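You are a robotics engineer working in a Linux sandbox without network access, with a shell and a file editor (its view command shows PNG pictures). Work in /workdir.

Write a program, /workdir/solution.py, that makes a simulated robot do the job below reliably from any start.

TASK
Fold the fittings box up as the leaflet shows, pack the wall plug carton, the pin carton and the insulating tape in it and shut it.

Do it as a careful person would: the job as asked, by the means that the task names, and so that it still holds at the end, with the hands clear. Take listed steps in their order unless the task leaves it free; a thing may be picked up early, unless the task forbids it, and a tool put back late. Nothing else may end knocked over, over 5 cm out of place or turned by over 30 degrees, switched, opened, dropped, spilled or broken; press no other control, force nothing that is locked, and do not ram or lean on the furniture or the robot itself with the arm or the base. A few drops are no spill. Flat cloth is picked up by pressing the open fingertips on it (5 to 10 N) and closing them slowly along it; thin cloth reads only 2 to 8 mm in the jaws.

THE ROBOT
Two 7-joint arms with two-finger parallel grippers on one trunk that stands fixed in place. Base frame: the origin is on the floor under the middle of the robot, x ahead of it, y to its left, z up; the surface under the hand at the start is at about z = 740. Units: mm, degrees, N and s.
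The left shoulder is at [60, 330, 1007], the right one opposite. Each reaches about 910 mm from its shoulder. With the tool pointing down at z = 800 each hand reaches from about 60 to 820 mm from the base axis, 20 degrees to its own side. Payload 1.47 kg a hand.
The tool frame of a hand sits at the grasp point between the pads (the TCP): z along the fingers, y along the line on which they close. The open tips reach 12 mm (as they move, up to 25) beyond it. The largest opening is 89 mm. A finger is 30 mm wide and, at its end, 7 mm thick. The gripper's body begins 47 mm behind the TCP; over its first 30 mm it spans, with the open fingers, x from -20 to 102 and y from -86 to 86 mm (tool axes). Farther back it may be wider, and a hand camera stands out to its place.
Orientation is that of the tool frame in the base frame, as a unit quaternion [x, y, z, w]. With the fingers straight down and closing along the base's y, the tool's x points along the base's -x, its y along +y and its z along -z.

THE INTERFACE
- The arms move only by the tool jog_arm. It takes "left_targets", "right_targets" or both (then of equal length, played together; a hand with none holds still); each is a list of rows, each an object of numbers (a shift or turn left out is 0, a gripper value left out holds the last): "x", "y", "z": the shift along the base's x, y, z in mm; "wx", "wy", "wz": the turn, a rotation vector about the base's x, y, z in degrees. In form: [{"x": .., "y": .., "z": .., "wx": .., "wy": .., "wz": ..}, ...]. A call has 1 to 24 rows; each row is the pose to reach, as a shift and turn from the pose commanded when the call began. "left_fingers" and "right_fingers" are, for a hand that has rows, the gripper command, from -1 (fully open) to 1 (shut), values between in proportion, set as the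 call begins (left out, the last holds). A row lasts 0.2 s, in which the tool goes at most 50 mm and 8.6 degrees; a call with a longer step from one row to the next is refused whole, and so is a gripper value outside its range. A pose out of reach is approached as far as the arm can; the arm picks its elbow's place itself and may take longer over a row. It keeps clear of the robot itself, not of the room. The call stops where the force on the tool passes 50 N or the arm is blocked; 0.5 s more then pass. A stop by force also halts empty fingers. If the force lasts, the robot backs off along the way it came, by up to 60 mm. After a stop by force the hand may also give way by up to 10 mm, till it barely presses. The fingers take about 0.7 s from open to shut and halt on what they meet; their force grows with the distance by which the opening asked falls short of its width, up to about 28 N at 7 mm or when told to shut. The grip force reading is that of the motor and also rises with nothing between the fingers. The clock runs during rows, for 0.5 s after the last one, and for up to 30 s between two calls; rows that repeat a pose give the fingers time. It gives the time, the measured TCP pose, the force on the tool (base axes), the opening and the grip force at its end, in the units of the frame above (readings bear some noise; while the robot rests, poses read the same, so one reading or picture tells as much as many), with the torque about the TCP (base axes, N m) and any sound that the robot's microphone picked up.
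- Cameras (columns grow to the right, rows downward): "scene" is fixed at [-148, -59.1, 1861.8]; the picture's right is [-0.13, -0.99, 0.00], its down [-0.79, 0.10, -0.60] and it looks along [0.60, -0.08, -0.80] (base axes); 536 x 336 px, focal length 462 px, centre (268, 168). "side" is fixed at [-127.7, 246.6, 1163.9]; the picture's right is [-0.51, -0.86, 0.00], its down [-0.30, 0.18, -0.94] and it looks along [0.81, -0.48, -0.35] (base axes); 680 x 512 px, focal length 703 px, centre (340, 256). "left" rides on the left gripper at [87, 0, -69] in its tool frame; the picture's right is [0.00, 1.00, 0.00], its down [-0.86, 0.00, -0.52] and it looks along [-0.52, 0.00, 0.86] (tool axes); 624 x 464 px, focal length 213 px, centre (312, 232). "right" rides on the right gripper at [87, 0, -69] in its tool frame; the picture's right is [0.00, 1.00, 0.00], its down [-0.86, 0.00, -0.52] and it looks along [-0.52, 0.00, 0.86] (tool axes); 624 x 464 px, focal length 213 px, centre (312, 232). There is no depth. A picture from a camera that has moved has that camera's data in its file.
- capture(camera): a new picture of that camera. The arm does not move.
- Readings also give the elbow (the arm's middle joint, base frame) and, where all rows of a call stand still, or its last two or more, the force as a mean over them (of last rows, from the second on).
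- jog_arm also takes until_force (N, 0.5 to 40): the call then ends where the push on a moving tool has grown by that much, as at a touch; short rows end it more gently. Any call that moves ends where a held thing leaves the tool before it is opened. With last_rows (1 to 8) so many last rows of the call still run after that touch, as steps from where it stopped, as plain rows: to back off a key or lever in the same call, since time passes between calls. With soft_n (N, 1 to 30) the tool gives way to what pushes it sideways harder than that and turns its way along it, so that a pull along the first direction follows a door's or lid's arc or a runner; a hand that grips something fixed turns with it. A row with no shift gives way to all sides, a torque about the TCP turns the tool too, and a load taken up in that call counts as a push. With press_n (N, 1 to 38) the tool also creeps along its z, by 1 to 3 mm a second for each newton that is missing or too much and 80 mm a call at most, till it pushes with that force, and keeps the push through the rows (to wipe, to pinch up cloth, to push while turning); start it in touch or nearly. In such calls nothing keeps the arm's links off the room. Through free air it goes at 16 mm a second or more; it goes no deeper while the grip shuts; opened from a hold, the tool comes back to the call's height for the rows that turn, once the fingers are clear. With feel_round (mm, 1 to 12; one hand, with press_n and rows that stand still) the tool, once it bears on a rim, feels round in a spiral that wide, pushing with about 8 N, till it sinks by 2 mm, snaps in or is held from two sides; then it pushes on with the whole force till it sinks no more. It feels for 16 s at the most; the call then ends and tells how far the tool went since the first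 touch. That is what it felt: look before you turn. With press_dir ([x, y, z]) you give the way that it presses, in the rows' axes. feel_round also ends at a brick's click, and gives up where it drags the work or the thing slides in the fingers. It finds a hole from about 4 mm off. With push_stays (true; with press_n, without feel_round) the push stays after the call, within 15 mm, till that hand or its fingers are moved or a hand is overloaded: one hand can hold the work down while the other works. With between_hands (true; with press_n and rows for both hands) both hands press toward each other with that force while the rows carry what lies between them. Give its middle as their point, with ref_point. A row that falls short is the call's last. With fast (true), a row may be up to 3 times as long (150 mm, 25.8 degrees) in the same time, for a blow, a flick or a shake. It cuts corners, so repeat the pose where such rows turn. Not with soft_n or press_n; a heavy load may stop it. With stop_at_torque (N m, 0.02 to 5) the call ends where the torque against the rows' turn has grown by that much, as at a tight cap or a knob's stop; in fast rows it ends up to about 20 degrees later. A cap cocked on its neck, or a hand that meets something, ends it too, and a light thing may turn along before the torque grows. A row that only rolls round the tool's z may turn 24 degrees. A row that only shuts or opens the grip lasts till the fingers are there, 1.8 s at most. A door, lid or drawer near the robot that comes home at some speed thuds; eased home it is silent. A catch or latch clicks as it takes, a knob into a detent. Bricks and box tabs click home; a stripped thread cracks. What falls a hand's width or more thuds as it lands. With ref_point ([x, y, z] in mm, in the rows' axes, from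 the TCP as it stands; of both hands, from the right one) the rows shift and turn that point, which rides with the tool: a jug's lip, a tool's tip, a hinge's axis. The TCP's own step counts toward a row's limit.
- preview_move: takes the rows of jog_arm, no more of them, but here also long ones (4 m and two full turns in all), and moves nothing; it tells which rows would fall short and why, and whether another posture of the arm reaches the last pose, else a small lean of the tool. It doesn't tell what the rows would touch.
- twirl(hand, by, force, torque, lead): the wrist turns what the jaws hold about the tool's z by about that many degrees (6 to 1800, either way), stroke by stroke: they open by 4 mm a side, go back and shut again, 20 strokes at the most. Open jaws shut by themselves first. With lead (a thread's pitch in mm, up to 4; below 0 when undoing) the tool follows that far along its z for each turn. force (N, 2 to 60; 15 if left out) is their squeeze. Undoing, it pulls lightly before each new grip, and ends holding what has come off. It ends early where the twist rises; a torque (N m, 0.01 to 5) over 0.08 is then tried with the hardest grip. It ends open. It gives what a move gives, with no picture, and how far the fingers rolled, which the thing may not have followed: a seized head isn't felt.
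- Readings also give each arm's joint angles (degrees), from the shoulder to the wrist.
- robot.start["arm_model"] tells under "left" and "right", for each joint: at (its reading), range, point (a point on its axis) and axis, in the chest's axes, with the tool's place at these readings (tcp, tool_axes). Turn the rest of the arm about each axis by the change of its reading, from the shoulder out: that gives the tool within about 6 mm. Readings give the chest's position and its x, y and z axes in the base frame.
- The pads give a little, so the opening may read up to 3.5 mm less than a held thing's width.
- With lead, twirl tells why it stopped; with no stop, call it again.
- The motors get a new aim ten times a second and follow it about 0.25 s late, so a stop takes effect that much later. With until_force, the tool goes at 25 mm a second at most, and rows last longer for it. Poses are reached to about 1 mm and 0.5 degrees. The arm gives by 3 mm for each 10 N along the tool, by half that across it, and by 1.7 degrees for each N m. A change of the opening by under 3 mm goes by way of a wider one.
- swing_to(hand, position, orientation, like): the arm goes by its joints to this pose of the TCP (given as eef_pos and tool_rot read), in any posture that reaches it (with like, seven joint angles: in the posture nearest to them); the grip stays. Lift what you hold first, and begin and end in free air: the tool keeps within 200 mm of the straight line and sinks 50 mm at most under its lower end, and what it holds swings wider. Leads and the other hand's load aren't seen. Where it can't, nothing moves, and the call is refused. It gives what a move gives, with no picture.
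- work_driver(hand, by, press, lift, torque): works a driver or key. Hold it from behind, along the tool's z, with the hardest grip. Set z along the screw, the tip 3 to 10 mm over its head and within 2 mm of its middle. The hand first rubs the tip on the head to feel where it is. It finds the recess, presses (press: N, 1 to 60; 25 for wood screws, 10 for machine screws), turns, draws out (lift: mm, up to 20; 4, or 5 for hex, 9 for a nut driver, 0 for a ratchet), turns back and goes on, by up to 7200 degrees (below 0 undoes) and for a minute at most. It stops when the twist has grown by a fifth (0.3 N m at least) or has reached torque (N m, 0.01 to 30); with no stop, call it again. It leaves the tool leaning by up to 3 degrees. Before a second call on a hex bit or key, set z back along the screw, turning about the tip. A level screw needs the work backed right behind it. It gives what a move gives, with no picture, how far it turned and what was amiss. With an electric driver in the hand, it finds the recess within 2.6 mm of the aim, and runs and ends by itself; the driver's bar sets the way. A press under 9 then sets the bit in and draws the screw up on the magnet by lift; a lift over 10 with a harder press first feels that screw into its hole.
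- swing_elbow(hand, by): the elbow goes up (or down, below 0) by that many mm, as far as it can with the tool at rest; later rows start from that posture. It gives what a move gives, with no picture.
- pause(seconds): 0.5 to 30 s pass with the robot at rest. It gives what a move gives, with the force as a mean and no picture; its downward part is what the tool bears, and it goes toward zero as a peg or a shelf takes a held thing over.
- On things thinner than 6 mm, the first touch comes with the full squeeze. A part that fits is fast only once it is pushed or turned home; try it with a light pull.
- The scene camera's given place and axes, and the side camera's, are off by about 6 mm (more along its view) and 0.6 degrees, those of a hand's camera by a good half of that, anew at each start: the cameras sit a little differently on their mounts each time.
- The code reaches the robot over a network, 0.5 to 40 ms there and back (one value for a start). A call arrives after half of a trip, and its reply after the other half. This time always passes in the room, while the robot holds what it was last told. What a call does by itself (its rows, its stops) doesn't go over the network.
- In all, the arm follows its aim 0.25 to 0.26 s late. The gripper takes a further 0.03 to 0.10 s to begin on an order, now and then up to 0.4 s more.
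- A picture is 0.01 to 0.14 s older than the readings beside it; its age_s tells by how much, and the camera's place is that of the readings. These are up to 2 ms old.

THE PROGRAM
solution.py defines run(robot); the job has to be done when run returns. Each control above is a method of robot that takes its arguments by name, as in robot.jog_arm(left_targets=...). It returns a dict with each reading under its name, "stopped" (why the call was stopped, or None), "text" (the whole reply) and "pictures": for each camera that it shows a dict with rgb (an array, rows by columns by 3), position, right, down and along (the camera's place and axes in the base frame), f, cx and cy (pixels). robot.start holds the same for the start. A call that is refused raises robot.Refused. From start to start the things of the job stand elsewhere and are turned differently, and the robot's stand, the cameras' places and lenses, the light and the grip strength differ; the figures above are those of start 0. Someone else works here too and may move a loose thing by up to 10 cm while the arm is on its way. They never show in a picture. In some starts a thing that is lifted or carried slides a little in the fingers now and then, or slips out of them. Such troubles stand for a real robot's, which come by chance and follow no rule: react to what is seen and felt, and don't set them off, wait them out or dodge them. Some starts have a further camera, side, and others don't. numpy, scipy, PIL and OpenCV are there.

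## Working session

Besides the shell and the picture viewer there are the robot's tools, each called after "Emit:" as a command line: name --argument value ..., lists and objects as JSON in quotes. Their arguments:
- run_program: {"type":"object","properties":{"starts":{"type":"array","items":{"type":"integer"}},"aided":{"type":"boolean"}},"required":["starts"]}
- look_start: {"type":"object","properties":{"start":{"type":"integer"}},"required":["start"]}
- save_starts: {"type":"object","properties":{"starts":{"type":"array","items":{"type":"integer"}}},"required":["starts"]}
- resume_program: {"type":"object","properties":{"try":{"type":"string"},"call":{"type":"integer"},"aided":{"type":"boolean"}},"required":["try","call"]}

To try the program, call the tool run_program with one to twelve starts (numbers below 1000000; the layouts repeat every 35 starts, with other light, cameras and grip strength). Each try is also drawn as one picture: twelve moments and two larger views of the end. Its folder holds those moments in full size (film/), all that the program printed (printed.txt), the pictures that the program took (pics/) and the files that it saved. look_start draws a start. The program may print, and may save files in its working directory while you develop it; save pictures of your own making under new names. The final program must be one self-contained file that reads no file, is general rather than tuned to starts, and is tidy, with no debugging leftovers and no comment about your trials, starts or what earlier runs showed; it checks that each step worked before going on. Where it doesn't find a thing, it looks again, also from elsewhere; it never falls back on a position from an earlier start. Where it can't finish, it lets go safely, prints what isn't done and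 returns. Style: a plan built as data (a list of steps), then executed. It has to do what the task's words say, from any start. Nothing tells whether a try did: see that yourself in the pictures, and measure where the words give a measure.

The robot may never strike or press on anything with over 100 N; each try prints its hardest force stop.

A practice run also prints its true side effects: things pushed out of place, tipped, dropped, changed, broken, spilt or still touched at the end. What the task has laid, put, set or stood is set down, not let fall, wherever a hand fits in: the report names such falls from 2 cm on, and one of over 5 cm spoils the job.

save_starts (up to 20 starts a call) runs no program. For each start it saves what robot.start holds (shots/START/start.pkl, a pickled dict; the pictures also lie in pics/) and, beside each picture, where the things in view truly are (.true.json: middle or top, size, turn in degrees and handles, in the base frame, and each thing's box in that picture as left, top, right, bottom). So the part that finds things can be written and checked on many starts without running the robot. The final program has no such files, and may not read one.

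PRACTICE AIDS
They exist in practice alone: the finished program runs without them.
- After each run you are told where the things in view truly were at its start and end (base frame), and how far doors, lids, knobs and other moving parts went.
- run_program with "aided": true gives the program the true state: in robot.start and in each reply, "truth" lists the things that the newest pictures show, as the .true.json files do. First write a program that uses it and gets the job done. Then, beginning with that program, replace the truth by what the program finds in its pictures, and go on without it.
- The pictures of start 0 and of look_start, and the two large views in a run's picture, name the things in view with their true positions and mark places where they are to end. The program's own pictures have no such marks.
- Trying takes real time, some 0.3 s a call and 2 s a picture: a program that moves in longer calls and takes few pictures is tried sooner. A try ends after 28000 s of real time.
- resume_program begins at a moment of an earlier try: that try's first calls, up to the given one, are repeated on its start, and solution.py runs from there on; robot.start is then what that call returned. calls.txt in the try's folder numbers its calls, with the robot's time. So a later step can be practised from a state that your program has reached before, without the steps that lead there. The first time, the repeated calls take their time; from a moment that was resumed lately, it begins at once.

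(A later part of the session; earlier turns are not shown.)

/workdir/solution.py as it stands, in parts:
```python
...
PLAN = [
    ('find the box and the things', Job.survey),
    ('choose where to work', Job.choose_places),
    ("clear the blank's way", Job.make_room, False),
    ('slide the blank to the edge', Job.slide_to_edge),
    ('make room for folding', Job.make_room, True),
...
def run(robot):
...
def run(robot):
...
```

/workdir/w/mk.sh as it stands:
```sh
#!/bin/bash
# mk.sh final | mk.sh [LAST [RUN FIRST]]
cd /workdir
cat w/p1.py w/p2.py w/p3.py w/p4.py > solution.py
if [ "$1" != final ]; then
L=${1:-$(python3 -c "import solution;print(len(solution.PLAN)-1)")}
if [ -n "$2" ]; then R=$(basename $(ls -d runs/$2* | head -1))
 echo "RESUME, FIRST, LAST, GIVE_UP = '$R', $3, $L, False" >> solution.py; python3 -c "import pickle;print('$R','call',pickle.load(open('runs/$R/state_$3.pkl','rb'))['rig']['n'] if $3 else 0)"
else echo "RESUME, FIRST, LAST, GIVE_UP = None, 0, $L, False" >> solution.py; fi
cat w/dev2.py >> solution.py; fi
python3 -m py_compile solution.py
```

```bash
cd /workdir; w/mk.sh final; wc solution.py; python3 - <<'E'
import ast,re
src=open('solution.py').read(); t=ast.parse(src)
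names=set()
for n in ast.walk(t):
    if isinstance(n,(ast.FunctionDef,ast.ClassDef)): names.add(n.name)
for n in t.body:
    if isinstance(n,ast.Assign):
        for x in ast.walk(n.targets[0]):
            if isinstance(x,ast.Name): names.add(x.id)
for nm in sorted(names):
    c=len(re.findall(r'\b'+re.escape(nm)+r'\b',src))
    if c<2 and not nm.startswith('__'): print('unused',nm)
print('max line',max(map(len,src.split('\n'))), sum(len(l)>140 for l in src.split('\n')))
print(re.findall(r'open\(|truth|pickle|print\(',src))
E
head -5 solution.py; ls runs | tail -5; nproc; df -h /workdir | tail -1
```

```text
 1742 10608 88037 solution.py
unused run
max line 155 9
['print(', 'print(', 'print(']
import itertools
import math
from dataclasses import dataclass

import cv2
060_start99
061_start13
062_start118
062_start153
062_start83
2
/dev/vda        252G  3.2G   79G   4% /
```

```bash
cd /workdir; python3 - <<'E'
s=open('w/p1.py').read()
doc='''"""Folds the fittings box up, packs three things in it and shuts it.

The parts, in their order: poses; the arms; models of the box and the things; finding them in the hand
cameras' pictures; the hands' ways about the box; the steps; and PLAN, the list of steps that run() executes.
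Lengths are in mm, angles in degrees, forces in N.
"""
'''
if not s.startswith('"""'): open('w/p1.py','w').write(doc+s)
E
w/mk.sh final; cp solution.py w/final_063.py; head -12 solution.py
```

```text
"""Folds the fittings box up, packs three things in it and shuts it.

The parts, in their order: poses; the arms; models of the box and the things; finding them in the hand
cameras' pictures; the hands' ways about the box; the steps; and PLAN, the list of steps that run() executes.
Lengths are in mm, angles in degrees, forces in N.
"""
import itertools
import math
from dataclasses import dataclass

import cv2
import numpy as np
```

Emit:
run_program --starts '[2002,1997,2008,2015,2021,2025]'

```text
start 2002: the program ran to its end; ended at 605 s after 354 calls; force stops 0; side effects: none; picture: runs/063_start2002/film.png
truly, at the start (base frame, mm): fittings box middle [485.0, -53.0, 741.0], turned -81.0 degrees; wall plug carton middle [569.0, 109.0, 749.0], turned 41.0 degrees; fittings box inside top [489.0, -52.0, 742.0], turned -81.0 degrees; pin carton middle [845.0, -177.0, 748.0], turned -92.0 degrees; insulating tape middle [419.0, 135.0, 750.0], turned -168.0 degrees; fittings box left inner wall middle [458.0, 108.0, 741.0], turned to -0.0 degrees (shut 90.0, open 0.0); fittings box left wall top middle [463.0, 81.0, 741.0], turned to -0.0 degrees (shut 90.0, open 0.0); fittings box left outer wall middle [467.0, 53.0, 741.0], turned to -0.0 degrees (shut 90.0, open 0.0); fittings box left front ear middle [397.0, 33.0, 741.0], turned to -0.0 degrees (shut 90.0, open 0.0); fittings box right front ear middle [429.0, -163.0, 741.0], turned to -0.0 degrees (shut 90.0, open 0.0); fittings box left back ear middle [540.0, 57.0, 741.0],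 turned to 0.0 degrees (shut 90.0, open 0.0); fittings box right outer wall middle [502.0, -159.0, 741.0], turned to -0.0 degrees (shut 90.0, open 0.0); fittings box right wall top middle [507.0, -186.0, 741.0], turned to -0.0 degrees (shut 90.0, open 0.0); fittings box right inner wall middle [511.0, -214.0, 741.0], turned to -0.0 degrees (shut 90.0, open 0.0); fittings box front wall middle [412.0, -65.0, 741.0], turned to 0.0 degrees (shut 90.0, open 0.0); fittings box right back ear middle [573.0, -139.0, 741.0], turned to 0.0 degrees (shut 90.0, open 0.0)
truly, at the end (base frame, mm): fittings box middle [489.0, -60.0, 741.0], turned -73.0 degrees; wall plug carton middle [473.0, -34.0, 751.0], turned 18.0 degrees; fittings box inside top [493.0, -58.0, 742.0], turned -73.0 degrees; pin carton middle [488.0, -93.0, 750.0], turned 17.0 degrees; insulating tape middle [480.0, -39.0, 768.0], turned 154.0 degrees; fittings box right wall top middle [512.0, -135.0, 793.0], turned to 94.2 degrees (shut 90.0, open 0.0); fittings box right front ear middle [484.0, -143.0, 766.0], turned to 89.4 degrees (shut 90.0, open 0.0); fittings box right outer wall middle [512.0, -137.0, 767.0], turned to 89.5 degrees (shut 90.0, open 0.0); fittings box right lid wing middle [509.0, -127.0, 772.0], turned to 95.5 degrees (shut 90.0, open 0.0); fittings box right inner wall middle [511.0, -132.0, 767.0], turned to 85.0 degrees (shut 90.0, open 0.0); fittings box right back ear middle [538.0, -127.0, 765.0], turned to 89.4 degrees (shut 90.0, open 0.0); fittings box front wall middle [441.0, -74.0, 767.0], turned to 86.7 degrees (shut 90.0, open 0.0); fittings box tuck flap middle [444.0, -73.0, 766.0], turned to 88.5 degrees (shut 90.0, open 0.0); fittings box lid middle [489.0,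 -60.0, 791.0], turned to 91.0 degrees (shut 90.0, open 0.0)
truly, parts that move: fittings box left inner wall turns from 90 (shut) to 0 (open) degrees: -0 at the start, -0 to 107.2 on the way, 87.5 at the end; fittings box left wall top turns from 90 (shut) to 0 (open) degrees: -0 at the start, -0 to 103.1 on the way, 91.7 at the end; fittings box left outer wall turns from 90 (shut) to 0 (open) degrees: -0 at the start, -0 to 90.6 on the way, 89.5 at the end; fittings box left front ear turns from 90 (shut) to 0 (open) degrees: -0 at the start, -0 to 163.2 on the way, 89.4 at the end; fittings box right front ear turns from 90 (shut) to 0 (open) degrees: -0 at the start, -0 to 165.4 on the way, 89.4 at the end; fittings box left back ear turns from 90 (shut) to 0 (open) degrees: 0 at the start, 0 to 158.5 on the way, 89.4 at the end; fittings box right outer wall turns from 90 (shut) to 0 (open) degrees: -0 at the start, -1.5 to 90.7 on the way, 89.5 at the end; fittings box right wall top turns from 90 (shut) to 0 (open) degrees: -0 at the start, -0 to 102.7 on the way, 94.2 at the end
The box is folded, packed and shut.

start 1997: the program ran to its end; ended at 578 s after 321 calls; force stops 0; side effects: none; picture: runs/063_start1997/film.png
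truly, at the start (base frame, mm): fittings box middle [584.0, 12.0, 741.0], turned -91.0 degrees; wall plug carton middle [789.0, 210.0, 749.0], turned 81.0 degrees; fittings box inside top [588.0, 12.0, 742.0], turned -91.0 degrees; pin carton middle [793.0, -242.0, 748.0], turned -41.0 degrees; insulating tape middle [672.0, 275.0, 748.0], turned 79.0 degrees; fittings box right front ear middle [510.0, -86.0, 741.0], turned to -0.0 degrees (shut 90.0, open 0.0); fittings box right inner wall middle [582.0, -151.0, 741.0], turned to -0.0 degrees (shut 90.0, open 0.0); fittings box right wall top middle [582.0, -123.0, 741.0], turned to -0.0 degrees (shut 90.0, open 0.0); fittings box right outer wall middle [582.0, -95.0, 741.0], turned to -0.0 degrees (shut 90.0, open 0.0); fittings box front wall middle [510.0, 13.0, 741.0], turned to 0.0 degrees (shut 90.0, open 0.0); fittings box left front ear middle [513.0, 112.0, 741.0], turned to -0.0 degrees (shut 90.0, open 0.0); fittings box right back ear middle [655.0, -88.0, 741.0], turned to 0.0 degrees (shut 90.0, open 0.0); fittings box left inner wall middle [586.0, 175.0, 741.0], turned to -0.0 degrees (shut 90.0, open 0.0); fittings box left wall top middle [586.0, 147.0, 741.0], turned to -0.0 degrees (shut 90.0, open 0.0); fittings box left outer wall middle [585.0, 119.0, 741.0], turned to -0.0 degrees (shut 90.0, open 0.0); wide washer middle [560.0, -403.0, 759.0], turned 0.0 degrees
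truly, at the end (base frame, mm): fittings box middle [566.0, -2.0, 741.0], turned -88.0 degrees; wall plug carton middle [558.0, 25.0, 751.0], turned 2.0 degrees; fittings box inside top [570.0, -2.0, 742.0], turned -88.0 degrees; pin carton middle [557.0, -34.0, 750.0], turned 2.0 degrees; insulating tape middle [561.0, 17.0, 768.0], turned 18.0 degrees; wide washer middle [560.0, -403.0, 759.0], turned 0.0 degrees; wide washer middle [560.0, -458.0, 759.0], turned 0.0 degrees; wide washer middle [560.0, -513.0, 759.0], turned 0.0 degrees; washer holder middle [560.0, -485.0, 751.0], turned -90.0 degrees; wide washer middle [560.0, -568.0, 759.0], turned 0.0 degrees; dome nut middle [560.0, -650.0, 748.0], turned 0.0 degrees; shelf bracket middle [699.0, -395.0, 780.0], turned -86.0 degrees; dome nut middle [560.0, -697.0, 748.0], turned 25.0 degrees; fittings box right wall top middle [569.0, -81.0, 793.0], turned to 89.7 degrees (shut 90.0, open 0.0); fittings box left wall top middle [563.0, 76.0, 793.0], turned to 94.3 degrees (shut 90.0, open 0.0); bedside shelf middle [685.0, -590.0, 756.0], turned -90.0 degrees
truly, parts that move: fittings box right front ear turns from 90 (shut) to 0 (open) degrees: -0 at the start, -0 to 161.2 on the way, 89.4 at the end; fittings box right inner wall turns from 90 (shut) to 0 (open) degrees: -0 at the start, -0 to 106.8 on the way, 89.5 at the end; fittings box right wall top turns from 90 (shut) to 0 (open) degrees: -0 at the start, -0 to 99.9 on the way, 89.7 at the end; fittings box right outer wall turns from 90 (shut) to 0 (open) degrees: -0 at the start, -1.6 to 90.7 on the way, 89.5 at the end; fittings box front wall turns from 90 (shut) to 0 (open) degrees: 0 at the start, -0.6 to 89.6 on the way, 86.6 at the end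; fittings box left front ear turns from 90 (shut) to 0 (open) degrees: -0 at the start, -0 to 161.8 on the way, 89.4 at the end; fittings box right back ear turns from 90 (shut) to 0 (open) degrees: 0 at the start, -0.3 to 171.4 on the way, 89.4 at the end; fittings box left inner wall turns from 90 (shut) to 0 (open) degrees: -0 at the start, -0 to 105.5 on the way, 84.9 at the end
The box is folded, packed and shut.

start 2008: the program ran to its end; ended at 588 s after 337 calls; force stops 0; side effects: none; picture: runs/063_start2008/film.png
truly, at the start (base frame, mm): fittings box middle [556.0, 262.0, 741.0], turned 5.0 degrees; wall plug carton middle [333.0, 290.0, 750.0], turned 35.0 degrees; fittings box inside top [556.0, 266.0, 742.0], turned 5.0 degrees; pin carton middle [873.0, 481.0, 748.0], turned -61.0 degrees; insulating tape middle [311.0, 380.0, 748.0], turned 34.0 degrees; fittings box left lid wing middle [452.0, 403.0, 741.0], turned to 0.0 degrees (shut 90.0, open 0.0); fittings box left front ear middle [464.0, 181.0, 741.0], turned to -0.0 degrees (shut 90.0, open 0.0); fittings box left back ear middle [451.0, 326.0, 741.0], turned to 0.0 degrees (shut 90.0, open 0.0); fittings box front wall middle [563.0, 188.0, 741.0], turned to -0.0 degrees (shut 90.0, open 0.0); fittings box left outer wall middle [449.0, 253.0, 741.0], turned to -0.0 degrees (shut 90.0, open 0.0); fittings box left wall top middle [421.0, 250.0, 741.0], turned to -0.0 degrees (shut 90.0, open 0.0); fittings box left inner wall middle [394.0, 248.0, 741.0], turned to -0.0 degrees (shut 90.0, open 0.0); fittings box tuck flap middle [537.0, 479.0, 741.0], turned to -0.0 degrees (shut 90.0, open 0.0); fittings box lid middle [543.0, 409.0, 741.0],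 turned to -0.0 degrees (shut 90.0, open 0.0); fittings box back wall middle [550.0, 336.0, 741.0], turned to -0.0 degrees (shut 90.0, open 0.0); box leaflet middle [608.0, 608.0, 873.0], turned -1.0 degrees
truly, at the end (base frame, mm): fittings box middle [399.0, 203.0, 741.0], turned -112.0 degrees; wall plug carton middle [410.0, 230.0, 751.0], turned 158.0 degrees; fittings box inside top [403.0, 201.0, 742.0], turned -112.0 degrees; pin carton middle [386.0, 175.0, 750.0], turned -23.0 degrees; insulating tape middle [413.0, 221.0, 768.0], turned 49.0 degrees; fittings box left wall top middle [429.0, 276.0, 793.0], turned to 94.8 degrees (shut 90.0, open 0.0); fittings box left front ear middle [401.0, 287.0, 767.0], turned to 89.4 degrees (shut 90.0, open 0.0); fittings box left lid wing middle [425.0, 268.0, 772.0], turned to 95.4 degrees (shut 90.0, open 0.0); fittings box left outer wall middle [430.0, 278.0, 767.0], turned to 89.5 degrees (shut 90.0, open 0.0); fittings box left inner wall middle [428.0, 273.0, 767.0], turned to 84.4 degrees (shut 90.0, open 0.0); fittings box left back ear middle [454.0, 265.0, 765.0], turned to 89.4 degrees (shut 90.0, open 0.0); fittings box lid middle [399.0, 203.0, 791.0], turned to 91.0 degrees (shut 90.0, open 0.0); fittings box front wall middle [352.0, 222.0, 767.0], turned to 85.5 degrees (shut 90.0, open 0.0); fittings box tuck flap middle [355.0, 221.0, 766.0], turned to 88.4 degrees (shut 90.0, open 0.0); fittings box back wall middle [443.0, 185.0, 767.0], turned to 91.5 degrees (shut 90.0, open 0.0); box leaflet middle [608.0, 608.0, 873.0], turned -1.0 degrees
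truly, parts that move: fittings box left lid wing turns from 90 (shut) to 0 (open) degrees: 0 at the start, -1.1 to 165.1 on the way, 95.4 at the end; fittings box left front ear turns from 90 (shut) to 0 (open) degrees: -0 at the start, -0 to 165.9 on the way, 89.4 at the end; fittings box left back ear turns from 90 (shut) to 0 (open) degrees: 0 at the start, 0 to 157.9 on the way, 89.4 at the end; fittings box front wall turns from 90 (shut) to 0 (open) degrees: -0 at the start, -0.8 to 89.9 on the way, 85.5 at the end; fittings box left outer wall turns from 90 (shut) to 0 (open) degrees: -0 at the start, -0 to 91.1 on the way, 89.5 at the end; fittings box left wall top turns from 90 (shut) to 0 (open) degrees: -0 at the start, -0.1 to 100.9 on the way, 94.8 at the end; fittings box left inner wall turns from 90 (shut) to 0 (open) degrees: -0 at the start, -0.1 to 106.6 on the way, 84.4 at the end; fittings box tuck flap turns from 90 (shut) to 0 (open) degrees: -0 at the start, -0 to 118.2 on the way, 88.4 at the end
The box is folded, packed and shut.

start 2015: the program ran to its end; ended at 567 s after 307 calls; force stops 0; side effects: none; picture: runs/063_start2015/film.png
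truly, at the start (base frame, mm): fittings box middle [603.0, -55.0, 741.0], turned -111.0 degrees; wall plug carton middle [770.0, 94.0, 749.0], turned -11.0 degrees; fittings box inside top [606.0, -56.0, 742.0], turned -111.0 degrees; pin carton middle [736.0, -352.0, 748.0], turned 118.0 degrees; insulating tape middle [662.0, 176.0, 748.0], turned -150.0 degrees; fittings box right inner wall middle [545.0, -207.0, 741.0], turned to -0.0 degrees (shut 90.0, open 0.0); fittings box right wall top middle [554.0, -181.0, 741.0], turned to -0.0 degrees (shut 90.0, open 0.0); fittings box right back ear middle [635.0, -174.0, 741.0], turned to 0.0 degrees (shut 90.0, open 0.0); fittings box right outer wall middle [564.0, -155.0, 741.0], turned to -0.0 degrees (shut 90.0, open 0.0); fittings box right lid wing middle [709.0, -194.0, 741.0], turned to 0.0 degrees (shut 90.0, open 0.0); wide washer middle [560.0, -503.0, 759.0], turned 0.0 degrees; fittings box right front ear middle [499.0, -122.0, 741.0], turned to -0.0 degrees (shut 90.0, open 0.0); shelf bracket middle [699.0, -495.0, 780.0], turned -86.0 degrees; fittings box back wall middle [672.0, -82.0, 741.0], turned to -0.0 degrees (shut 90.0, open 0.0); fittings box left front ear middle [570.0, 64.0, 741.0], turned to -0.0 degrees (shut 90.0, open 0.0); fittings box lid middle [741.0, -108.0, 741.0], turned to -0.0 degrees (shut 90.0, open 0.0)
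truly, at the end (base frame, mm): fittings box middle [567.0, -23.0, 741.0], turned -86.0 degrees; wall plug carton middle [560.0, 7.0, 751.0], turned 4.0 degrees; fittings box inside top [571.0, -22.0, 742.0], turned -86.0 degrees; pin carton middle [561.0, -54.0, 750.0], turned -175.0 degrees; insulating tape middle [562.0, 1.0, 768.0], turned 124.0 degrees; wide washer middle [560.0, -503.0, 759.0], turned 0.0 degrees; wide washer middle [560.0, -558.0, 759.0], turned 0.0 degrees; washer holder middle [560.0, -585.0, 751.0], turned -90.0 degrees; wide washer middle [560.0, -613.0, 759.0], turned 0.0 degrees; wide washer middle [560.0, -668.0, 759.0], turned 0.0 degrees; fittings box right wall top middle [572.0, -101.0, 793.0], turned to 94.3 degrees (shut 90.0, open 0.0); fittings box right front ear middle [543.0, -103.0, 766.0], turned to 89.4 degrees (shut 90.0, open 0.0); shelf bracket middle [699.0, -495.0, 780.0], turned -86.0 degrees; fittings box right outer wall middle [572.0, -103.0, 767.0], turned to 89.5 degrees (shut 90.0, open 0.0); fittings box right inner wall middle [572.0, -98.0, 767.0], turned to 84.8 degrees (shut 90.0, open 0.0); fittings box right lid wing middle [571.0, -93.0, 772.0], turned to 95.9 degrees (shut 90.0, open 0.0)
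truly, parts that move: fittings box right inner wall turns from 90 (shut) to 0 (open) degrees: -0 at the start, -0 to 104.7 on the way, 84.8 at the end; fittings box right wall top turns from 90 (shut) to 0 (open) degrees: -0 at the start, -0 to 102.9 on the way, 94.3 at the end; fittings box right back ear turns from 90 (shut) to 0 (open) degrees: 0 at the start, -0.6 to 172 on the way, 89.4 at the end; fittings box right outer wall turns from 90 (shut) to 0 (open) degrees: -0 at the start, -2.2 to 90.6 on the way, 89.5 at the end; fittings box right lid wing turns from 90 (shut) to 0 (open) degrees: 0 at the start, 0 to 166.1 on the way, 95.9 at the end; fittings box right front ear turns from 90 (shut) to 0 (open) degrees: -0 at the start, -0 to 159.7 on the way, 89.4 at the end; fittings box back wall turns from 90 (shut) to 0 (open) degrees: -0 at the start, -0.1 to 141.7 on the way, 91.5 at the end; fittings box left front ear turns from 90 (shut) to 0 (open) degrees: -0 at the start, -0 to 163.8 on the way, 89.4 at the end
The box is folded, packed and shut.

start 2021: the program ran to its end; ended at 547 s after 310 calls; force stops 0; side effects: none; picture: runs/063_start2021/film.png
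truly, at the start (base frame, mm): fittings box middle [636.0, -262.0, 741.0], turned -41.0 degrees; wall plug carton middle [618.0, 13.0, 749.0], turned 61.0 degrees; fittings box inside top [638.0, -259.0, 742.0], turned -41.0 degrees; pin carton middle [840.0, -261.0, 748.0], turned -48.0 degrees; insulating tape middle [557.0, -58.0, 748.0], turned 22.0 degrees; fittings box left inner wall middle [512.0, -156.0, 741.0], turned to -0.0 degrees (shut 90.0, open 0.0); fittings box left front ear middle [513.0, -252.0, 741.0], turned to -0.0 degrees (shut 90.0, open 0.0); fittings box left wall top middle [533.0, -174.0, 741.0], turned to -0.0 degrees (shut 90.0, open 0.0); fittings box left lid wing middle [664.0, -89.0, 741.0], turned to 0.0 degrees (shut 90.0, open 0.0); fittings box left back ear middle [608.0, -142.0, 741.0], turned to 0.0 degrees (shut 90.0, open 0.0); fittings box left outer wall middle [555.0, -192.0, 741.0], turned to -0.0 degrees (shut 90.0, open 0.0); fittings box front wall middle [587.0, -318.0, 741.0], turned to 0.0 degrees (shut 90.0, open 0.0); box leaflet middle [859.0, 0.0, 873.0], turned -46.0 degrees; fittings box lid middle [732.0, -150.0, 741.0], turned to -0.0 degrees (shut 90.0, open 0.0)
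truly, at the end (base frame, mm): fittings box middle [484.0, -122.0, 741.0], turned -73.0 degrees; wall plug carton middle [473.0, -92.0, 751.0], turned 16.0 degrees; fittings box inside top [488.0, -121.0, 742.0], turned -73.0 degrees; pin carton middle [487.0, -152.0, 750.0], turned 17.0 degrees; insulating tape middle [483.0, -99.0, 768.0], turned -145.0 degrees; fittings box right wall top middle [506.0, -197.0, 793.0], turned to 94.4 degrees (shut 90.0, open 0.0); fittings box right front ear middle [478.0, -205.0, 766.0], turned to 89.4 degrees (shut 90.0, open 0.0); fittings box right outer wall middle [507.0, -199.0, 767.0], turned to 89.5 degrees (shut 90.0, open 0.0); fittings box right lid wing middle [503.0, -189.0, 772.0], turned to 97.8 degrees (shut 90.0, open 0.0); fittings box right inner wall middle [505.0, -194.0, 767.0], turned to 84.8 degrees (shut 90.0, open 0.0); fittings box right back ear middle [532.0, -189.0, 765.0], turned to 89.4 degrees (shut 90.0, open 0.0); fittings box front wall middle [436.0, -136.0, 767.0], turned to 86.7 degrees (shut 90.0, open 0.0); fittings box tuck flap middle [439.0, -135.0, 766.0], turned to 88.5 degrees (shut 90.0, open 0.0); fittings box lid middle [484.0, -122.0, 791.0], turned to 91.0 degrees (shut 90.0, open 0.0); fittings box back wall middle [530.0, -108.0, 767.0], turned to 91.5 degrees (shut 90.0, open 0.0); fittings box left wall top middle [461.0, -46.0, 793.0], turned to 91.7 degrees (shut 90.0, open 0.0)
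truly, parts that move: fittings box left inner wall turns from 90 (shut) to 0 (open) degrees: -0 at the start, -0 to 107.3 on the way, 87.5 at the end; fittings box left front ear turns from 90 (shut) to 0 (open) degrees: -0 at the start, -0 to 164 on the way, 89.4 at the end; fittings box left wall top turns from 90 (shut) to 0 (open) degrees: -0 at the start, -0 to 101.5 on the way, 91.7 at the end; fittings box left lid wing turns from 90 (shut) to 0 (open) degrees: 0 at the start, -0.7 to 163.6 on the way, 94.6 at the end; fittings box left back ear turns from 90 (shut) to 0 (open) degrees: 0 at the start, 0 to 161.4 on the way, 89.4 at the end; fittings box left outer wall turns from 90 (shut) to 0 (open) degrees: -0 at the start, -0 to 90.7 on the way, 89.5 at the end; fittings box front wall turns from 90 (shut) to 0 (open) degrees: 0 at the start, -1.2 to 89.7 on the way, 86.7 at the end; fittings box lid turns from 90 (shut) to 0 (open) degrees: -0 at the start, -6.2 to 91 on the way, 91 at the end
The box is folded, packed and shut.

start 2025: the program ran to its end; ended at 578 s after 323 calls; force stops 0; side effects: none; picture: runs/063_start2025/film.png
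truly, at the start (base frame, mm): fittings box middle [560.0, -182.0, 741.0], turned -74.0 degrees; wall plug carton middle [382.0, -13.0, 749.0], turned 59.0 degrees; fittings box inside top [564.0, -181.0, 742.0], turned -74.0 degrees; pin carton middle [869.0, -318.0, 748.0], turned -129.0 degrees; insulating tape middle [530.0, 0.0, 750.0], turned -37.0 degrees; fittings box left inner wall middle [515.0, -26.0, 741.0], turned to -0.0 degrees (shut 90.0, open 0.0); fittings box left wall top middle [523.0, -52.0, 741.0], turned to -0.0 degrees (shut 90.0, open 0.0); fittings box left outer wall middle [530.0, -79.0, 741.0], turned to -0.0 degrees (shut 90.0, open 0.0); fittings box left front ear middle [463.0, -107.0, 741.0], turned to -0.0 degrees (shut 90.0, open 0.0); fittings box left back ear middle [603.0, -67.0, 741.0], turned to 0.0 degrees (shut 90.0, open 0.0); fittings box front wall middle [489.0, -203.0, 741.0], turned to -0.0 degrees (shut 90.0, open 0.0); fittings box right front ear middle [518.0, -298.0, 741.0], turned to -0.0 degrees (shut 90.0, open 0.0); fittings box left lid wing middle [678.0, -53.0, 741.0], turned to 0.0 degrees (shut 90.0, open 0.0); fittings box back wall middle [632.0, -161.0, 741.0], turned to 0.0 degrees (shut 90.0, open 0.0); box leaflet middle [809.0, 51.0, 873.0], turned -44.0 degrees; fittings box right outer wall middle [590.0, -285.0, 741.0], turned to -0.0 degrees (shut 90.0, open 0.0)
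truly, at the end (base frame, mm): fittings box middle [465.0, -117.0, 741.0], turned -70.0 degrees; wall plug carton middle [454.0, -89.0, 751.0], turned 20.0 degrees; fittings box inside top [469.0, -116.0, 742.0], turned -70.0 degrees; pin carton middle [474.0, -147.0, 750.0], turned -160.0 degrees; insulating tape middle [460.0, -95.0, 768.0], turned -102.0 degrees; fittings box right wall top middle [492.0, -191.0, 793.0], turned to 95.2 degrees (shut 90.0, open 0.0); fittings box right front ear middle [464.0, -201.0, 766.0], turned to 89.4 degrees (shut 90.0, open 0.0); fittings box right outer wall middle [492.0, -193.0, 767.0], turned to 89.5 degrees (shut 90.0, open 0.0); fittings box right lid wing middle [488.0, -183.0, 772.0], turned to 96.6 degrees (shut 90.0, open 0.0); fittings box right inner wall middle [491.0, -188.0, 767.0], turned to 84.0 degrees (shut 90.0, open 0.0); fittings box right back ear middle [517.0, -182.0, 765.0], turned to 89.4 degrees (shut 90.0, open 0.0); fittings box front wall middle [418.0, -134.0, 767.0], turned to 87.2 degrees (shut 90.0, open 0.0); fittings box tuck flap middle [421.0, -133.0, 766.0], turned to 88.5 degrees (shut 90.0, open 0.0); fittings box lid middle [465.0, -117.0, 791.0], turned to 91.0 degrees (shut 90.0, open 0.0); fittings box back wall middle [510.0, -101.0, 767.0], turned to 91.5 degrees (shut 90.0, open 0.0); fittings box left wall top middle [439.0, -43.0, 793.0], turned to 95.1 degrees (shut 90.0, open 0.0)
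truly, parts that move: fittings box left inner wall turns from 90 (shut) to 0 (open) degrees: -0 at the start, -0 to 106.1 on the way, 84.1 at the end; fittings box left wall top turns from 90 (shut) to 0 (open) degrees: -0 at the start, -0 to 103.9 on the way, 95.1 at the end; fittings box left outer wall turns from 90 (shut) to 0 (open) degrees: -0 at the start, -0.1 to 90.5 on the way, 89.5 at the end; fittings box left front ear turns from 90 (shut) to 0 (open) degrees: -0 at the start, -0 to 166.2 on the way, 89.4 at the end; fittings box left back ear turns from 90 (shut) to 0 (open) degrees: 0 at the start, 0 to 159.8 on the way, 89.4 at the end; fittings box front wall turns from 90 (shut) to 0 (open) degrees: -0 at the start, -0.7 to 90 on the way, 87.2 at the end; fittings box right front ear turns from 90 (shut) to 0 (open) degrees: -0 at the start, -0 to 167.4 on the way, 89.4 at the end; fittings box left lid wing turns from 90 (shut) to 0 (open) degrees: 0 at the start, -0.8 to 161.1 on the way, 93.1 at the end
The box is folded, packed and shut.
```

```bash
cd /workdir; cmp solution.py w/final_063.py && echo same; ls runs | tail -7
```

```text
same
062_start83
063_start1997
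063_start2002
063_start2008
063_start2015
063_start2021
063_start2025
```

View /workdir/runs/063_start1997/film.png

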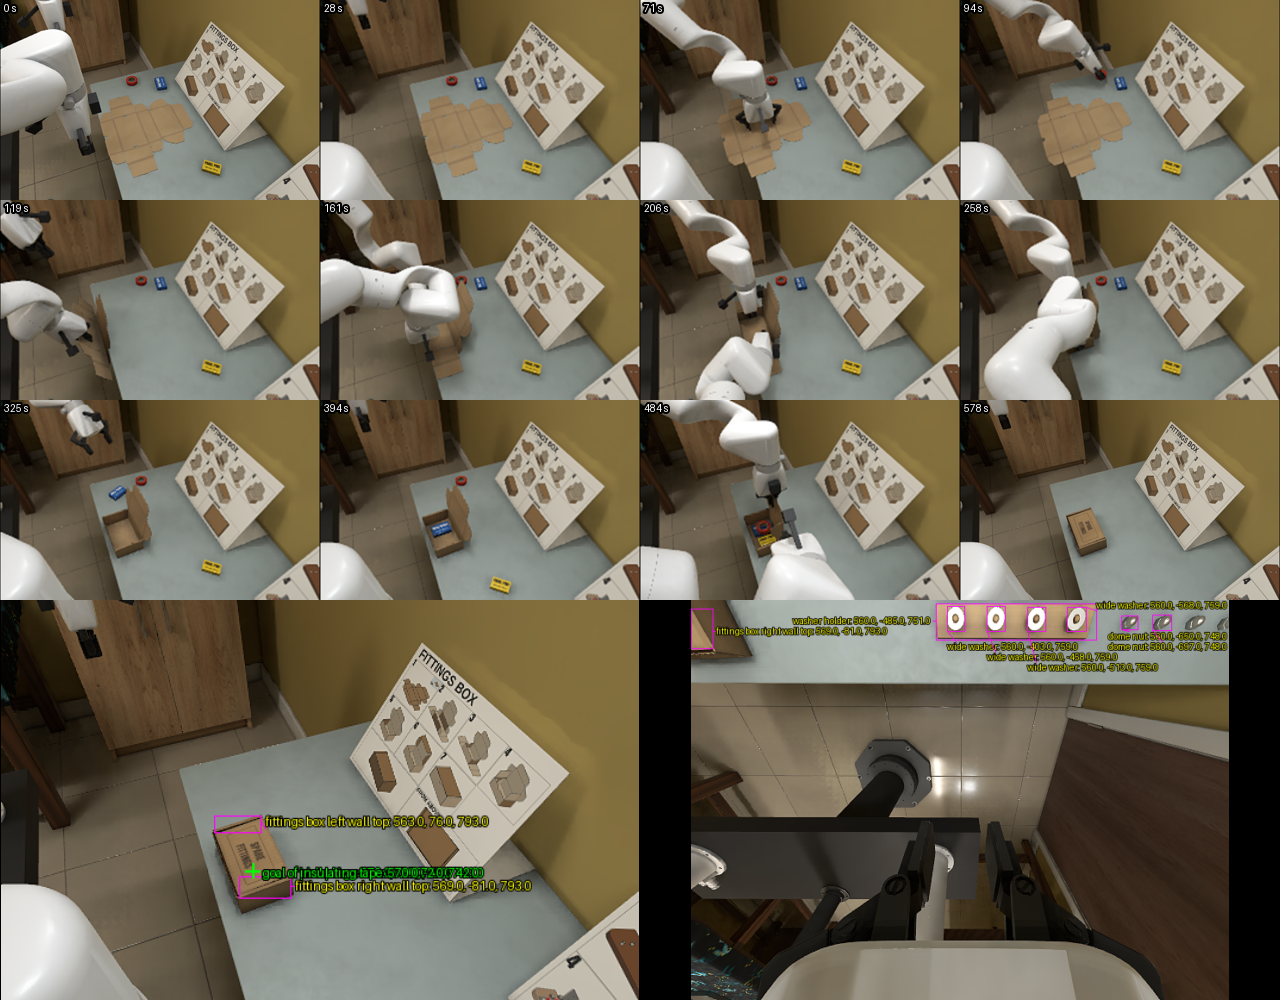

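View /workdir/runs/063_start2015/film.png

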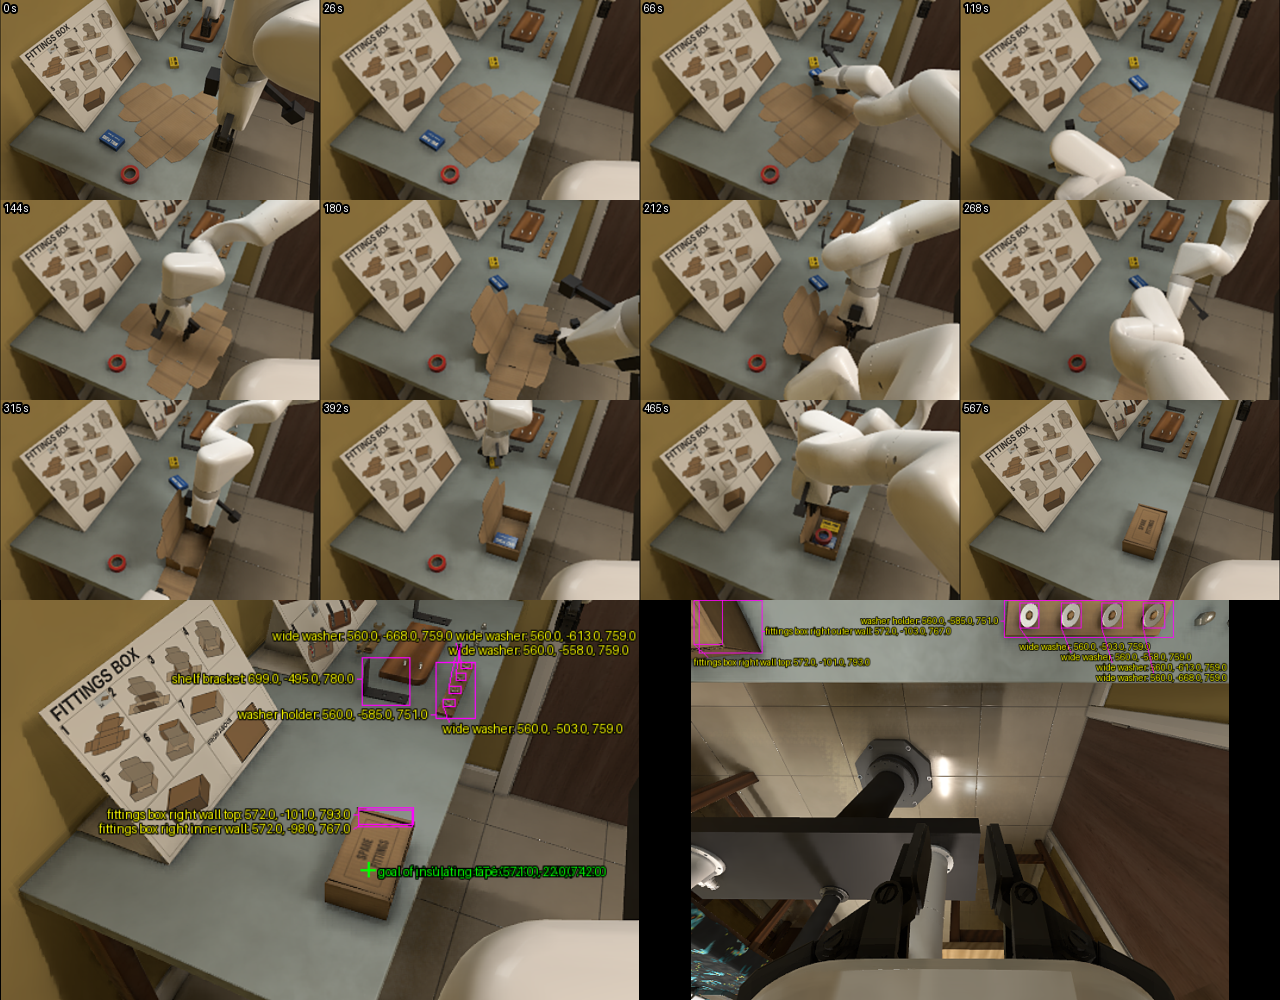

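Emit:
run_program --starts '[1995,1996,1998,1999,2000,2001,2003,2004,2005,2016,2019,2029]'

```text
start 1995: the program ran to its end; ended at 593 s after 338 calls; force stops 0; side effects: none; picture: runs/064_start1995/film.png
truly, at the start (base frame, mm): fittings box middle [592.0, -220.0, 741.0], turned -60.0 degrees; wall plug carton middle [484.0, 125.0, 749.0], turned -57.0 degrees; fittings box inside top [595.0, -218.0, 742.0], turned -60.0 degrees; pin carton middle [808.0, -272.0, 748.0], turned 60.0 degrees; insulating tape middle [455.0, 21.0, 748.0], turned 78.0 degrees; fittings box left inner wall middle [510.0, -79.0, 741.0], turned to -0.0 degrees (shut 90.0, open 0.0); fittings box front wall middle [528.0, -257.0, 741.0], turned to 0.0 degrees (shut 90.0, open 0.0); fittings box left wall top middle [524.0, -103.0, 741.0], turned to -0.0 degrees (shut 90.0, open 0.0); fittings box left front ear middle [479.0, -170.0, 741.0], turned to -0.0 degrees (shut 90.0, open 0.0); fittings box right front ear middle [578.0, -342.0, 741.0], turned to -0.0 degrees (shut 90.0, open 0.0); fittings box left outer wall middle [538.0, -127.0, 741.0], turned to -0.0 degrees (shut 90.0, open 0.0); fittings box left back ear middle [605.0, -98.0, 741.0], turned to 0.0 degrees (shut 90.0, open 0.0); fittings box right outer wall middle [645.0, -313.0, 741.0], turned to -0.0 degrees (shut 90.0, open 0.0); fittings box left lid wing middle [675.0, -66.0, 741.0], turned to 0.0 degrees (shut 90.0, open 0.0); fittings box right wall top middle [659.0, -337.0, 741.0], turned to -0.0 degrees (shut 90.0, open 0.0); fittings box right inner wall middle [673.0, -361.0, 741.0], turned to -0.0 degrees (shut 90.0, open 0.0)
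truly, at the end (base frame, mm): fittings box middle [452.0, -108.0, 741.0], turned -69.0 degrees; wall plug carton middle [439.0, -81.0, 751.0], turned -160.0 degrees; fittings box inside top [456.0, -106.0, 742.0], turned -69.0 degrees; pin carton middle [458.0, -139.0, 750.0], turned 20.0 degrees; insulating tape middle [447.0, -86.0, 768.0], turned -8.0 degrees; fittings box right wall top middle [481.0, -181.0, 793.0], turned to 94.1 degrees (shut 90.0, open 0.0); fittings box right front ear middle [453.0, -192.0, 767.0], turned to 89.4 degrees (shut 90.0, open 0.0); fittings box right outer wall middle [481.0, -183.0, 767.0], turned to 89.5 degrees (shut 90.0, open 0.0); fittings box right lid wing middle [477.0, -174.0, 772.0], turned to 95.4 degrees (shut 90.0, open 0.0); fittings box right inner wall middle [479.0, -179.0, 767.0], turned to 85.1 degrees (shut 90.0, open 0.0); fittings box right back ear middle [506.0, -171.0, 765.0], turned to 89.4 degrees (shut 90.0, open 0.0); fittings box front wall middle [405.0, -126.0, 767.0], turned to 86.1 degrees (shut 90.0, open 0.0); fittings box tuck flap middle [408.0, -125.0, 766.0], turned to 88.4 degrees (shut 90.0, open 0.0); fittings box lid middle [452.0, -108.0, 791.0], turned to 91.0 degrees (shut 90.0, open 0.0); fittings box back wall middle [497.0, -91.0, 767.0], turned to 91.5 degrees (shut 90.0, open 0.0); fittings box left wall top middle [424.0, -34.0, 793.0], turned to 93.5 degrees (shut 90.0, open 0.0)
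truly, parts that move: fittings box left inner wall turns from 90 (shut) to 0 (open) degrees: -0 at the start, -0 to 107.9 on the way, 85.7 at the end; fittings box front wall turns from 90 (shut) to 0 (open) degrees: 0 at the start, -0.5 to 89.7 on the way, 86.1 at the end; fittings box left wall top turns from 90 (shut) to 0 (open) degrees: -0 at the start, -0 to 100.6 on the way, 93.5 at the end; fittings box left front ear turns from 90 (shut) to 0 (open) degrees: -0 at the start, -0 to 164.3 on the way, 89.4 at the end; fittings box right front ear turns from 90 (shut) to 0 (open) degrees: -0 at the start, -0 to 165.5 on the way, 89.4 at the end; fittings box left outer wall turns from 90 (shut) to 0 (open) degrees: -0 at the start, -0.4 to 91.1 on the way, 89.5 at the end; fittings box left back ear turns from 90 (shut) to 0 (open) degrees: 0 at the start, 0 to 158.9 on the way, 89.4 at the end; fittings box right outer wall turns from 90 (shut) to 0 (open) degrees: -0 at the start, -1.7 to 90.6 on the way, 89.5 at the end
The box is folded, packed and shut.

start 1996: the program ran to its end; ended at 565 s after 316 calls; force stops 0; side effects: none; picture: runs/064_start1996/film.png
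truly, at the start (base frame, mm): fittings box middle [575.0, -197.0, 741.0], turned -43.0 degrees; wall plug carton middle [474.0, 30.0, 749.0], turned -161.0 degrees; fittings box inside top [578.0, -194.0, 742.0], turned -43.0 degrees; pin carton middle [877.0, -255.0, 748.0], turned 26.0 degrees; insulating tape middle [569.0, 96.0, 748.0], turned 166.0 degrees; fittings box front wall middle [524.0, -250.0, 741.0], turned to -0.0 degrees (shut 90.0, open 0.0); fittings box left front ear middle [453.0, -181.0, 741.0], turned to -0.0 degrees (shut 90.0, open 0.0); fittings box right front ear middle [597.0, -318.0, 741.0], turned to -0.0 degrees (shut 90.0, open 0.0); fittings box left outer wall middle [497.0, -123.0, 741.0], turned to -0.0 degrees (shut 90.0, open 0.0); fittings box left wall top middle [477.0, -104.0, 741.0], turned to -0.0 degrees (shut 90.0, open 0.0); fittings box left inner wall middle [457.0, -85.0, 741.0], turned to -0.0 degrees (shut 90.0, open 0.0); fittings box right outer wall middle [653.0, -270.0, 741.0], turned to -0.0 degrees (shut 90.0, open 0.0); fittings box right wall top middle [673.0, -290.0, 741.0], turned to -0.0 degrees (shut 90.0, open 0.0); fittings box back wall middle [626.0, -142.0, 741.0], turned to -0.0 degrees (shut 90.0, open 0.0); fittings box left back ear middle [553.0, -76.0, 741.0], turned to 0.0 degrees (shut 90.0, open 0.0); fittings box right inner wall middle [693.0, -309.0, 741.0], turned to -0.0 degrees (shut 90.0, open 0.0)
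truly, at the end (base frame, mm): fittings box middle [497.0, -80.0, 741.0], turned -72.0 degrees; wall plug carton middle [487.0, -54.0, 751.0], turned -162.0 degrees; fittings box inside top [501.0, -79.0, 742.0], turned -72.0 degrees; pin carton middle [500.0, -112.0, 750.0], turned 18.0 degrees; insulating tape middle [493.0, -59.0, 768.0], turned -180.0 degrees; fittings box right wall top middle [522.0, -155.0, 793.0], turned to 94.4 degrees (shut 90.0, open 0.0); fittings box right front ear middle [494.0, -164.0, 767.0], turned to 89.4 degrees (shut 90.0, open 0.0); fittings box right outer wall middle [523.0, -157.0, 767.0], turned to 89.5 degrees (shut 90.0, open 0.0); fittings box right lid wing middle [519.0, -147.0, 772.0], turned to 95.7 degrees (shut 90.0, open 0.0); fittings box right inner wall middle [521.0, -152.0, 767.0], turned to 84.8 degrees (shut 90.0, open 0.0); fittings box right back ear middle [548.0, -146.0, 765.0], turned to 89.4 degrees (shut 90.0, open 0.0); fittings box front wall middle [450.0, -96.0, 767.0], turned to 85.6 degrees (shut 90.0, open 0.0); fittings box tuck flap middle [453.0, -95.0, 766.0], turned to 88.4 degrees (shut 90.0, open 0.0); fittings box lid middle [497.0, -80.0, 791.0], turned to 91.0 degrees (shut 90.0, open 0.0)
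truly, parts that move: fittings box front wall turns from 90 (shut) to 0 (open) degrees: -0 at the start, -0.8 to 89.5 on the way, 85.6 at the end; fittings box left front ear turns from 90 (shut) to 0 (open) degrees: -0 at the start, -0 to 165.8 on the way, 89.4 at the end; fittings box right front ear turns from 90 (shut) to 0 (open) degrees: -0 at the start, -0 to 160.1 on the way, 89.4 at the end; fittings box left outer wall turns from 90 (shut) to 0 (open) degrees: -0 at the start, -0.1 to 91.2 on the way, 89.5 at the end; fittings box left wall top turns from 90 (shut) to 0 (open) degrees: -0 at the start, -0 to 100.6 on the way, 92.5 at the end; fittings box left inner wall turns from 90 (shut) to 0 (open) degrees: -0 at the start, -0 to 107.3 on the way, 86.7 at the end; fittings box right outer wall turns from 90 (shut) to 0 (open) degrees: -0 at the start, -1.9 to 90.6 on the way, 89.5 at the end; fittings box right wall top turns from 90 (shut) to 0 (open) degrees: -0 at the start, -0 to 102.7 on the way, 94.4 at the end
The box is folded, packed and shut.

start 1998: the program ran to its end; ended at 55 s after 18 calls; force stops 0; side effects: none; picture: runs/064_start1998/film.png
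truly, at the start (base frame, mm): fittings box middle [617.0, 18.0, 741.0], turned -77.0 degrees; wall plug carton middle [774.0, 318.0, 749.0], turned -96.0 degrees; fittings box inside top [621.0, 19.0, 742.0], turned -77.0 degrees; pin carton middle [713.0, -204.0, 748.0], turned -21.0 degrees; insulating tape middle [625.0, 261.0, 748.0], turned -72.0 degrees; fittings box right front ear middle [568.0, -95.0, 741.0], turned to -0.0 degrees (shut 90.0, open 0.0); fittings box front wall middle [545.0, 2.0, 741.0], turned to 0.0 degrees (shut 90.0, open 0.0); fittings box right outer wall middle [641.0, -86.0, 741.0], turned to -0.0 degrees (shut 90.0, open 0.0); fittings box right wall top middle [647.0, -114.0, 741.0], turned to -0.0 degrees (shut 90.0, open 0.0); fittings box right inner wall middle [653.0, -141.0, 741.0], turned to -0.0 degrees (shut 90.0, open 0.0); wide washer middle [560.0, -303.0, 759.0], turned 0.0 degrees; fittings box left front ear middle [524.0, 99.0, 741.0], turned to -0.0 degrees (shut 90.0, open 0.0); fittings box right back ear middle [710.0, -63.0, 741.0], turned to 0.0 degrees (shut 90.0, open 0.0); fittings box back wall middle [690.0, 35.0, 741.0], turned to -0.0 degrees (shut 90.0, open 0.0); wide washer middle [560.0, -358.0, 759.0], turned 0.0 degrees; fittings box left outer wall middle [593.0, 122.0, 741.0], turned to -0.0 degrees (shut 90.0, open 0.0)
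truly, at the end (base frame, mm): fittings box middle [617.0, 18.0, 741.0], turned -77.0 degrees; wall plug carton middle [774.0, 318.0, 749.0], turned -96.0 degrees; fittings box inside top [621.0, 19.0, 742.0], turned -77.0 degrees; pin carton middle [713.0, -204.0, 748.0], turned -21.0 degrees; insulating tape middle [625.0, 261.0, 748.0], turned -72.0 degrees; wide washer middle [560.0, -413.0, 759.0], turned 0.0 degrees; wide washer middle [560.0, -358.0, 759.0], turned 0.0 degrees; wide washer middle [560.0, -468.0, 759.0], turned 0.0 degrees; washer holder middle [560.0, -385.0, 751.0], turned -90.0 degrees; wide washer middle [560.0, -303.0, 759.0], turned 0.0 degrees; dome nut middle [560.0, -550.0, 748.0], turned 0.0 degrees; dome nut middle [560.0, -597.0, 748.0], turned 25.0 degrees; dome nut middle [560.0, -644.0, 748.0], turned 50.0 degrees; bedside shelf middle [685.0, -490.0, 756.0], turned -90.0 degrees; fittings box left inner wall middle [581.0, 177.0, 741.0], turned to -0.0 degrees (shut 90.0, open 0.0); dome nut middle [560.0, -691.0, 748.0], turned 75.0 degrees
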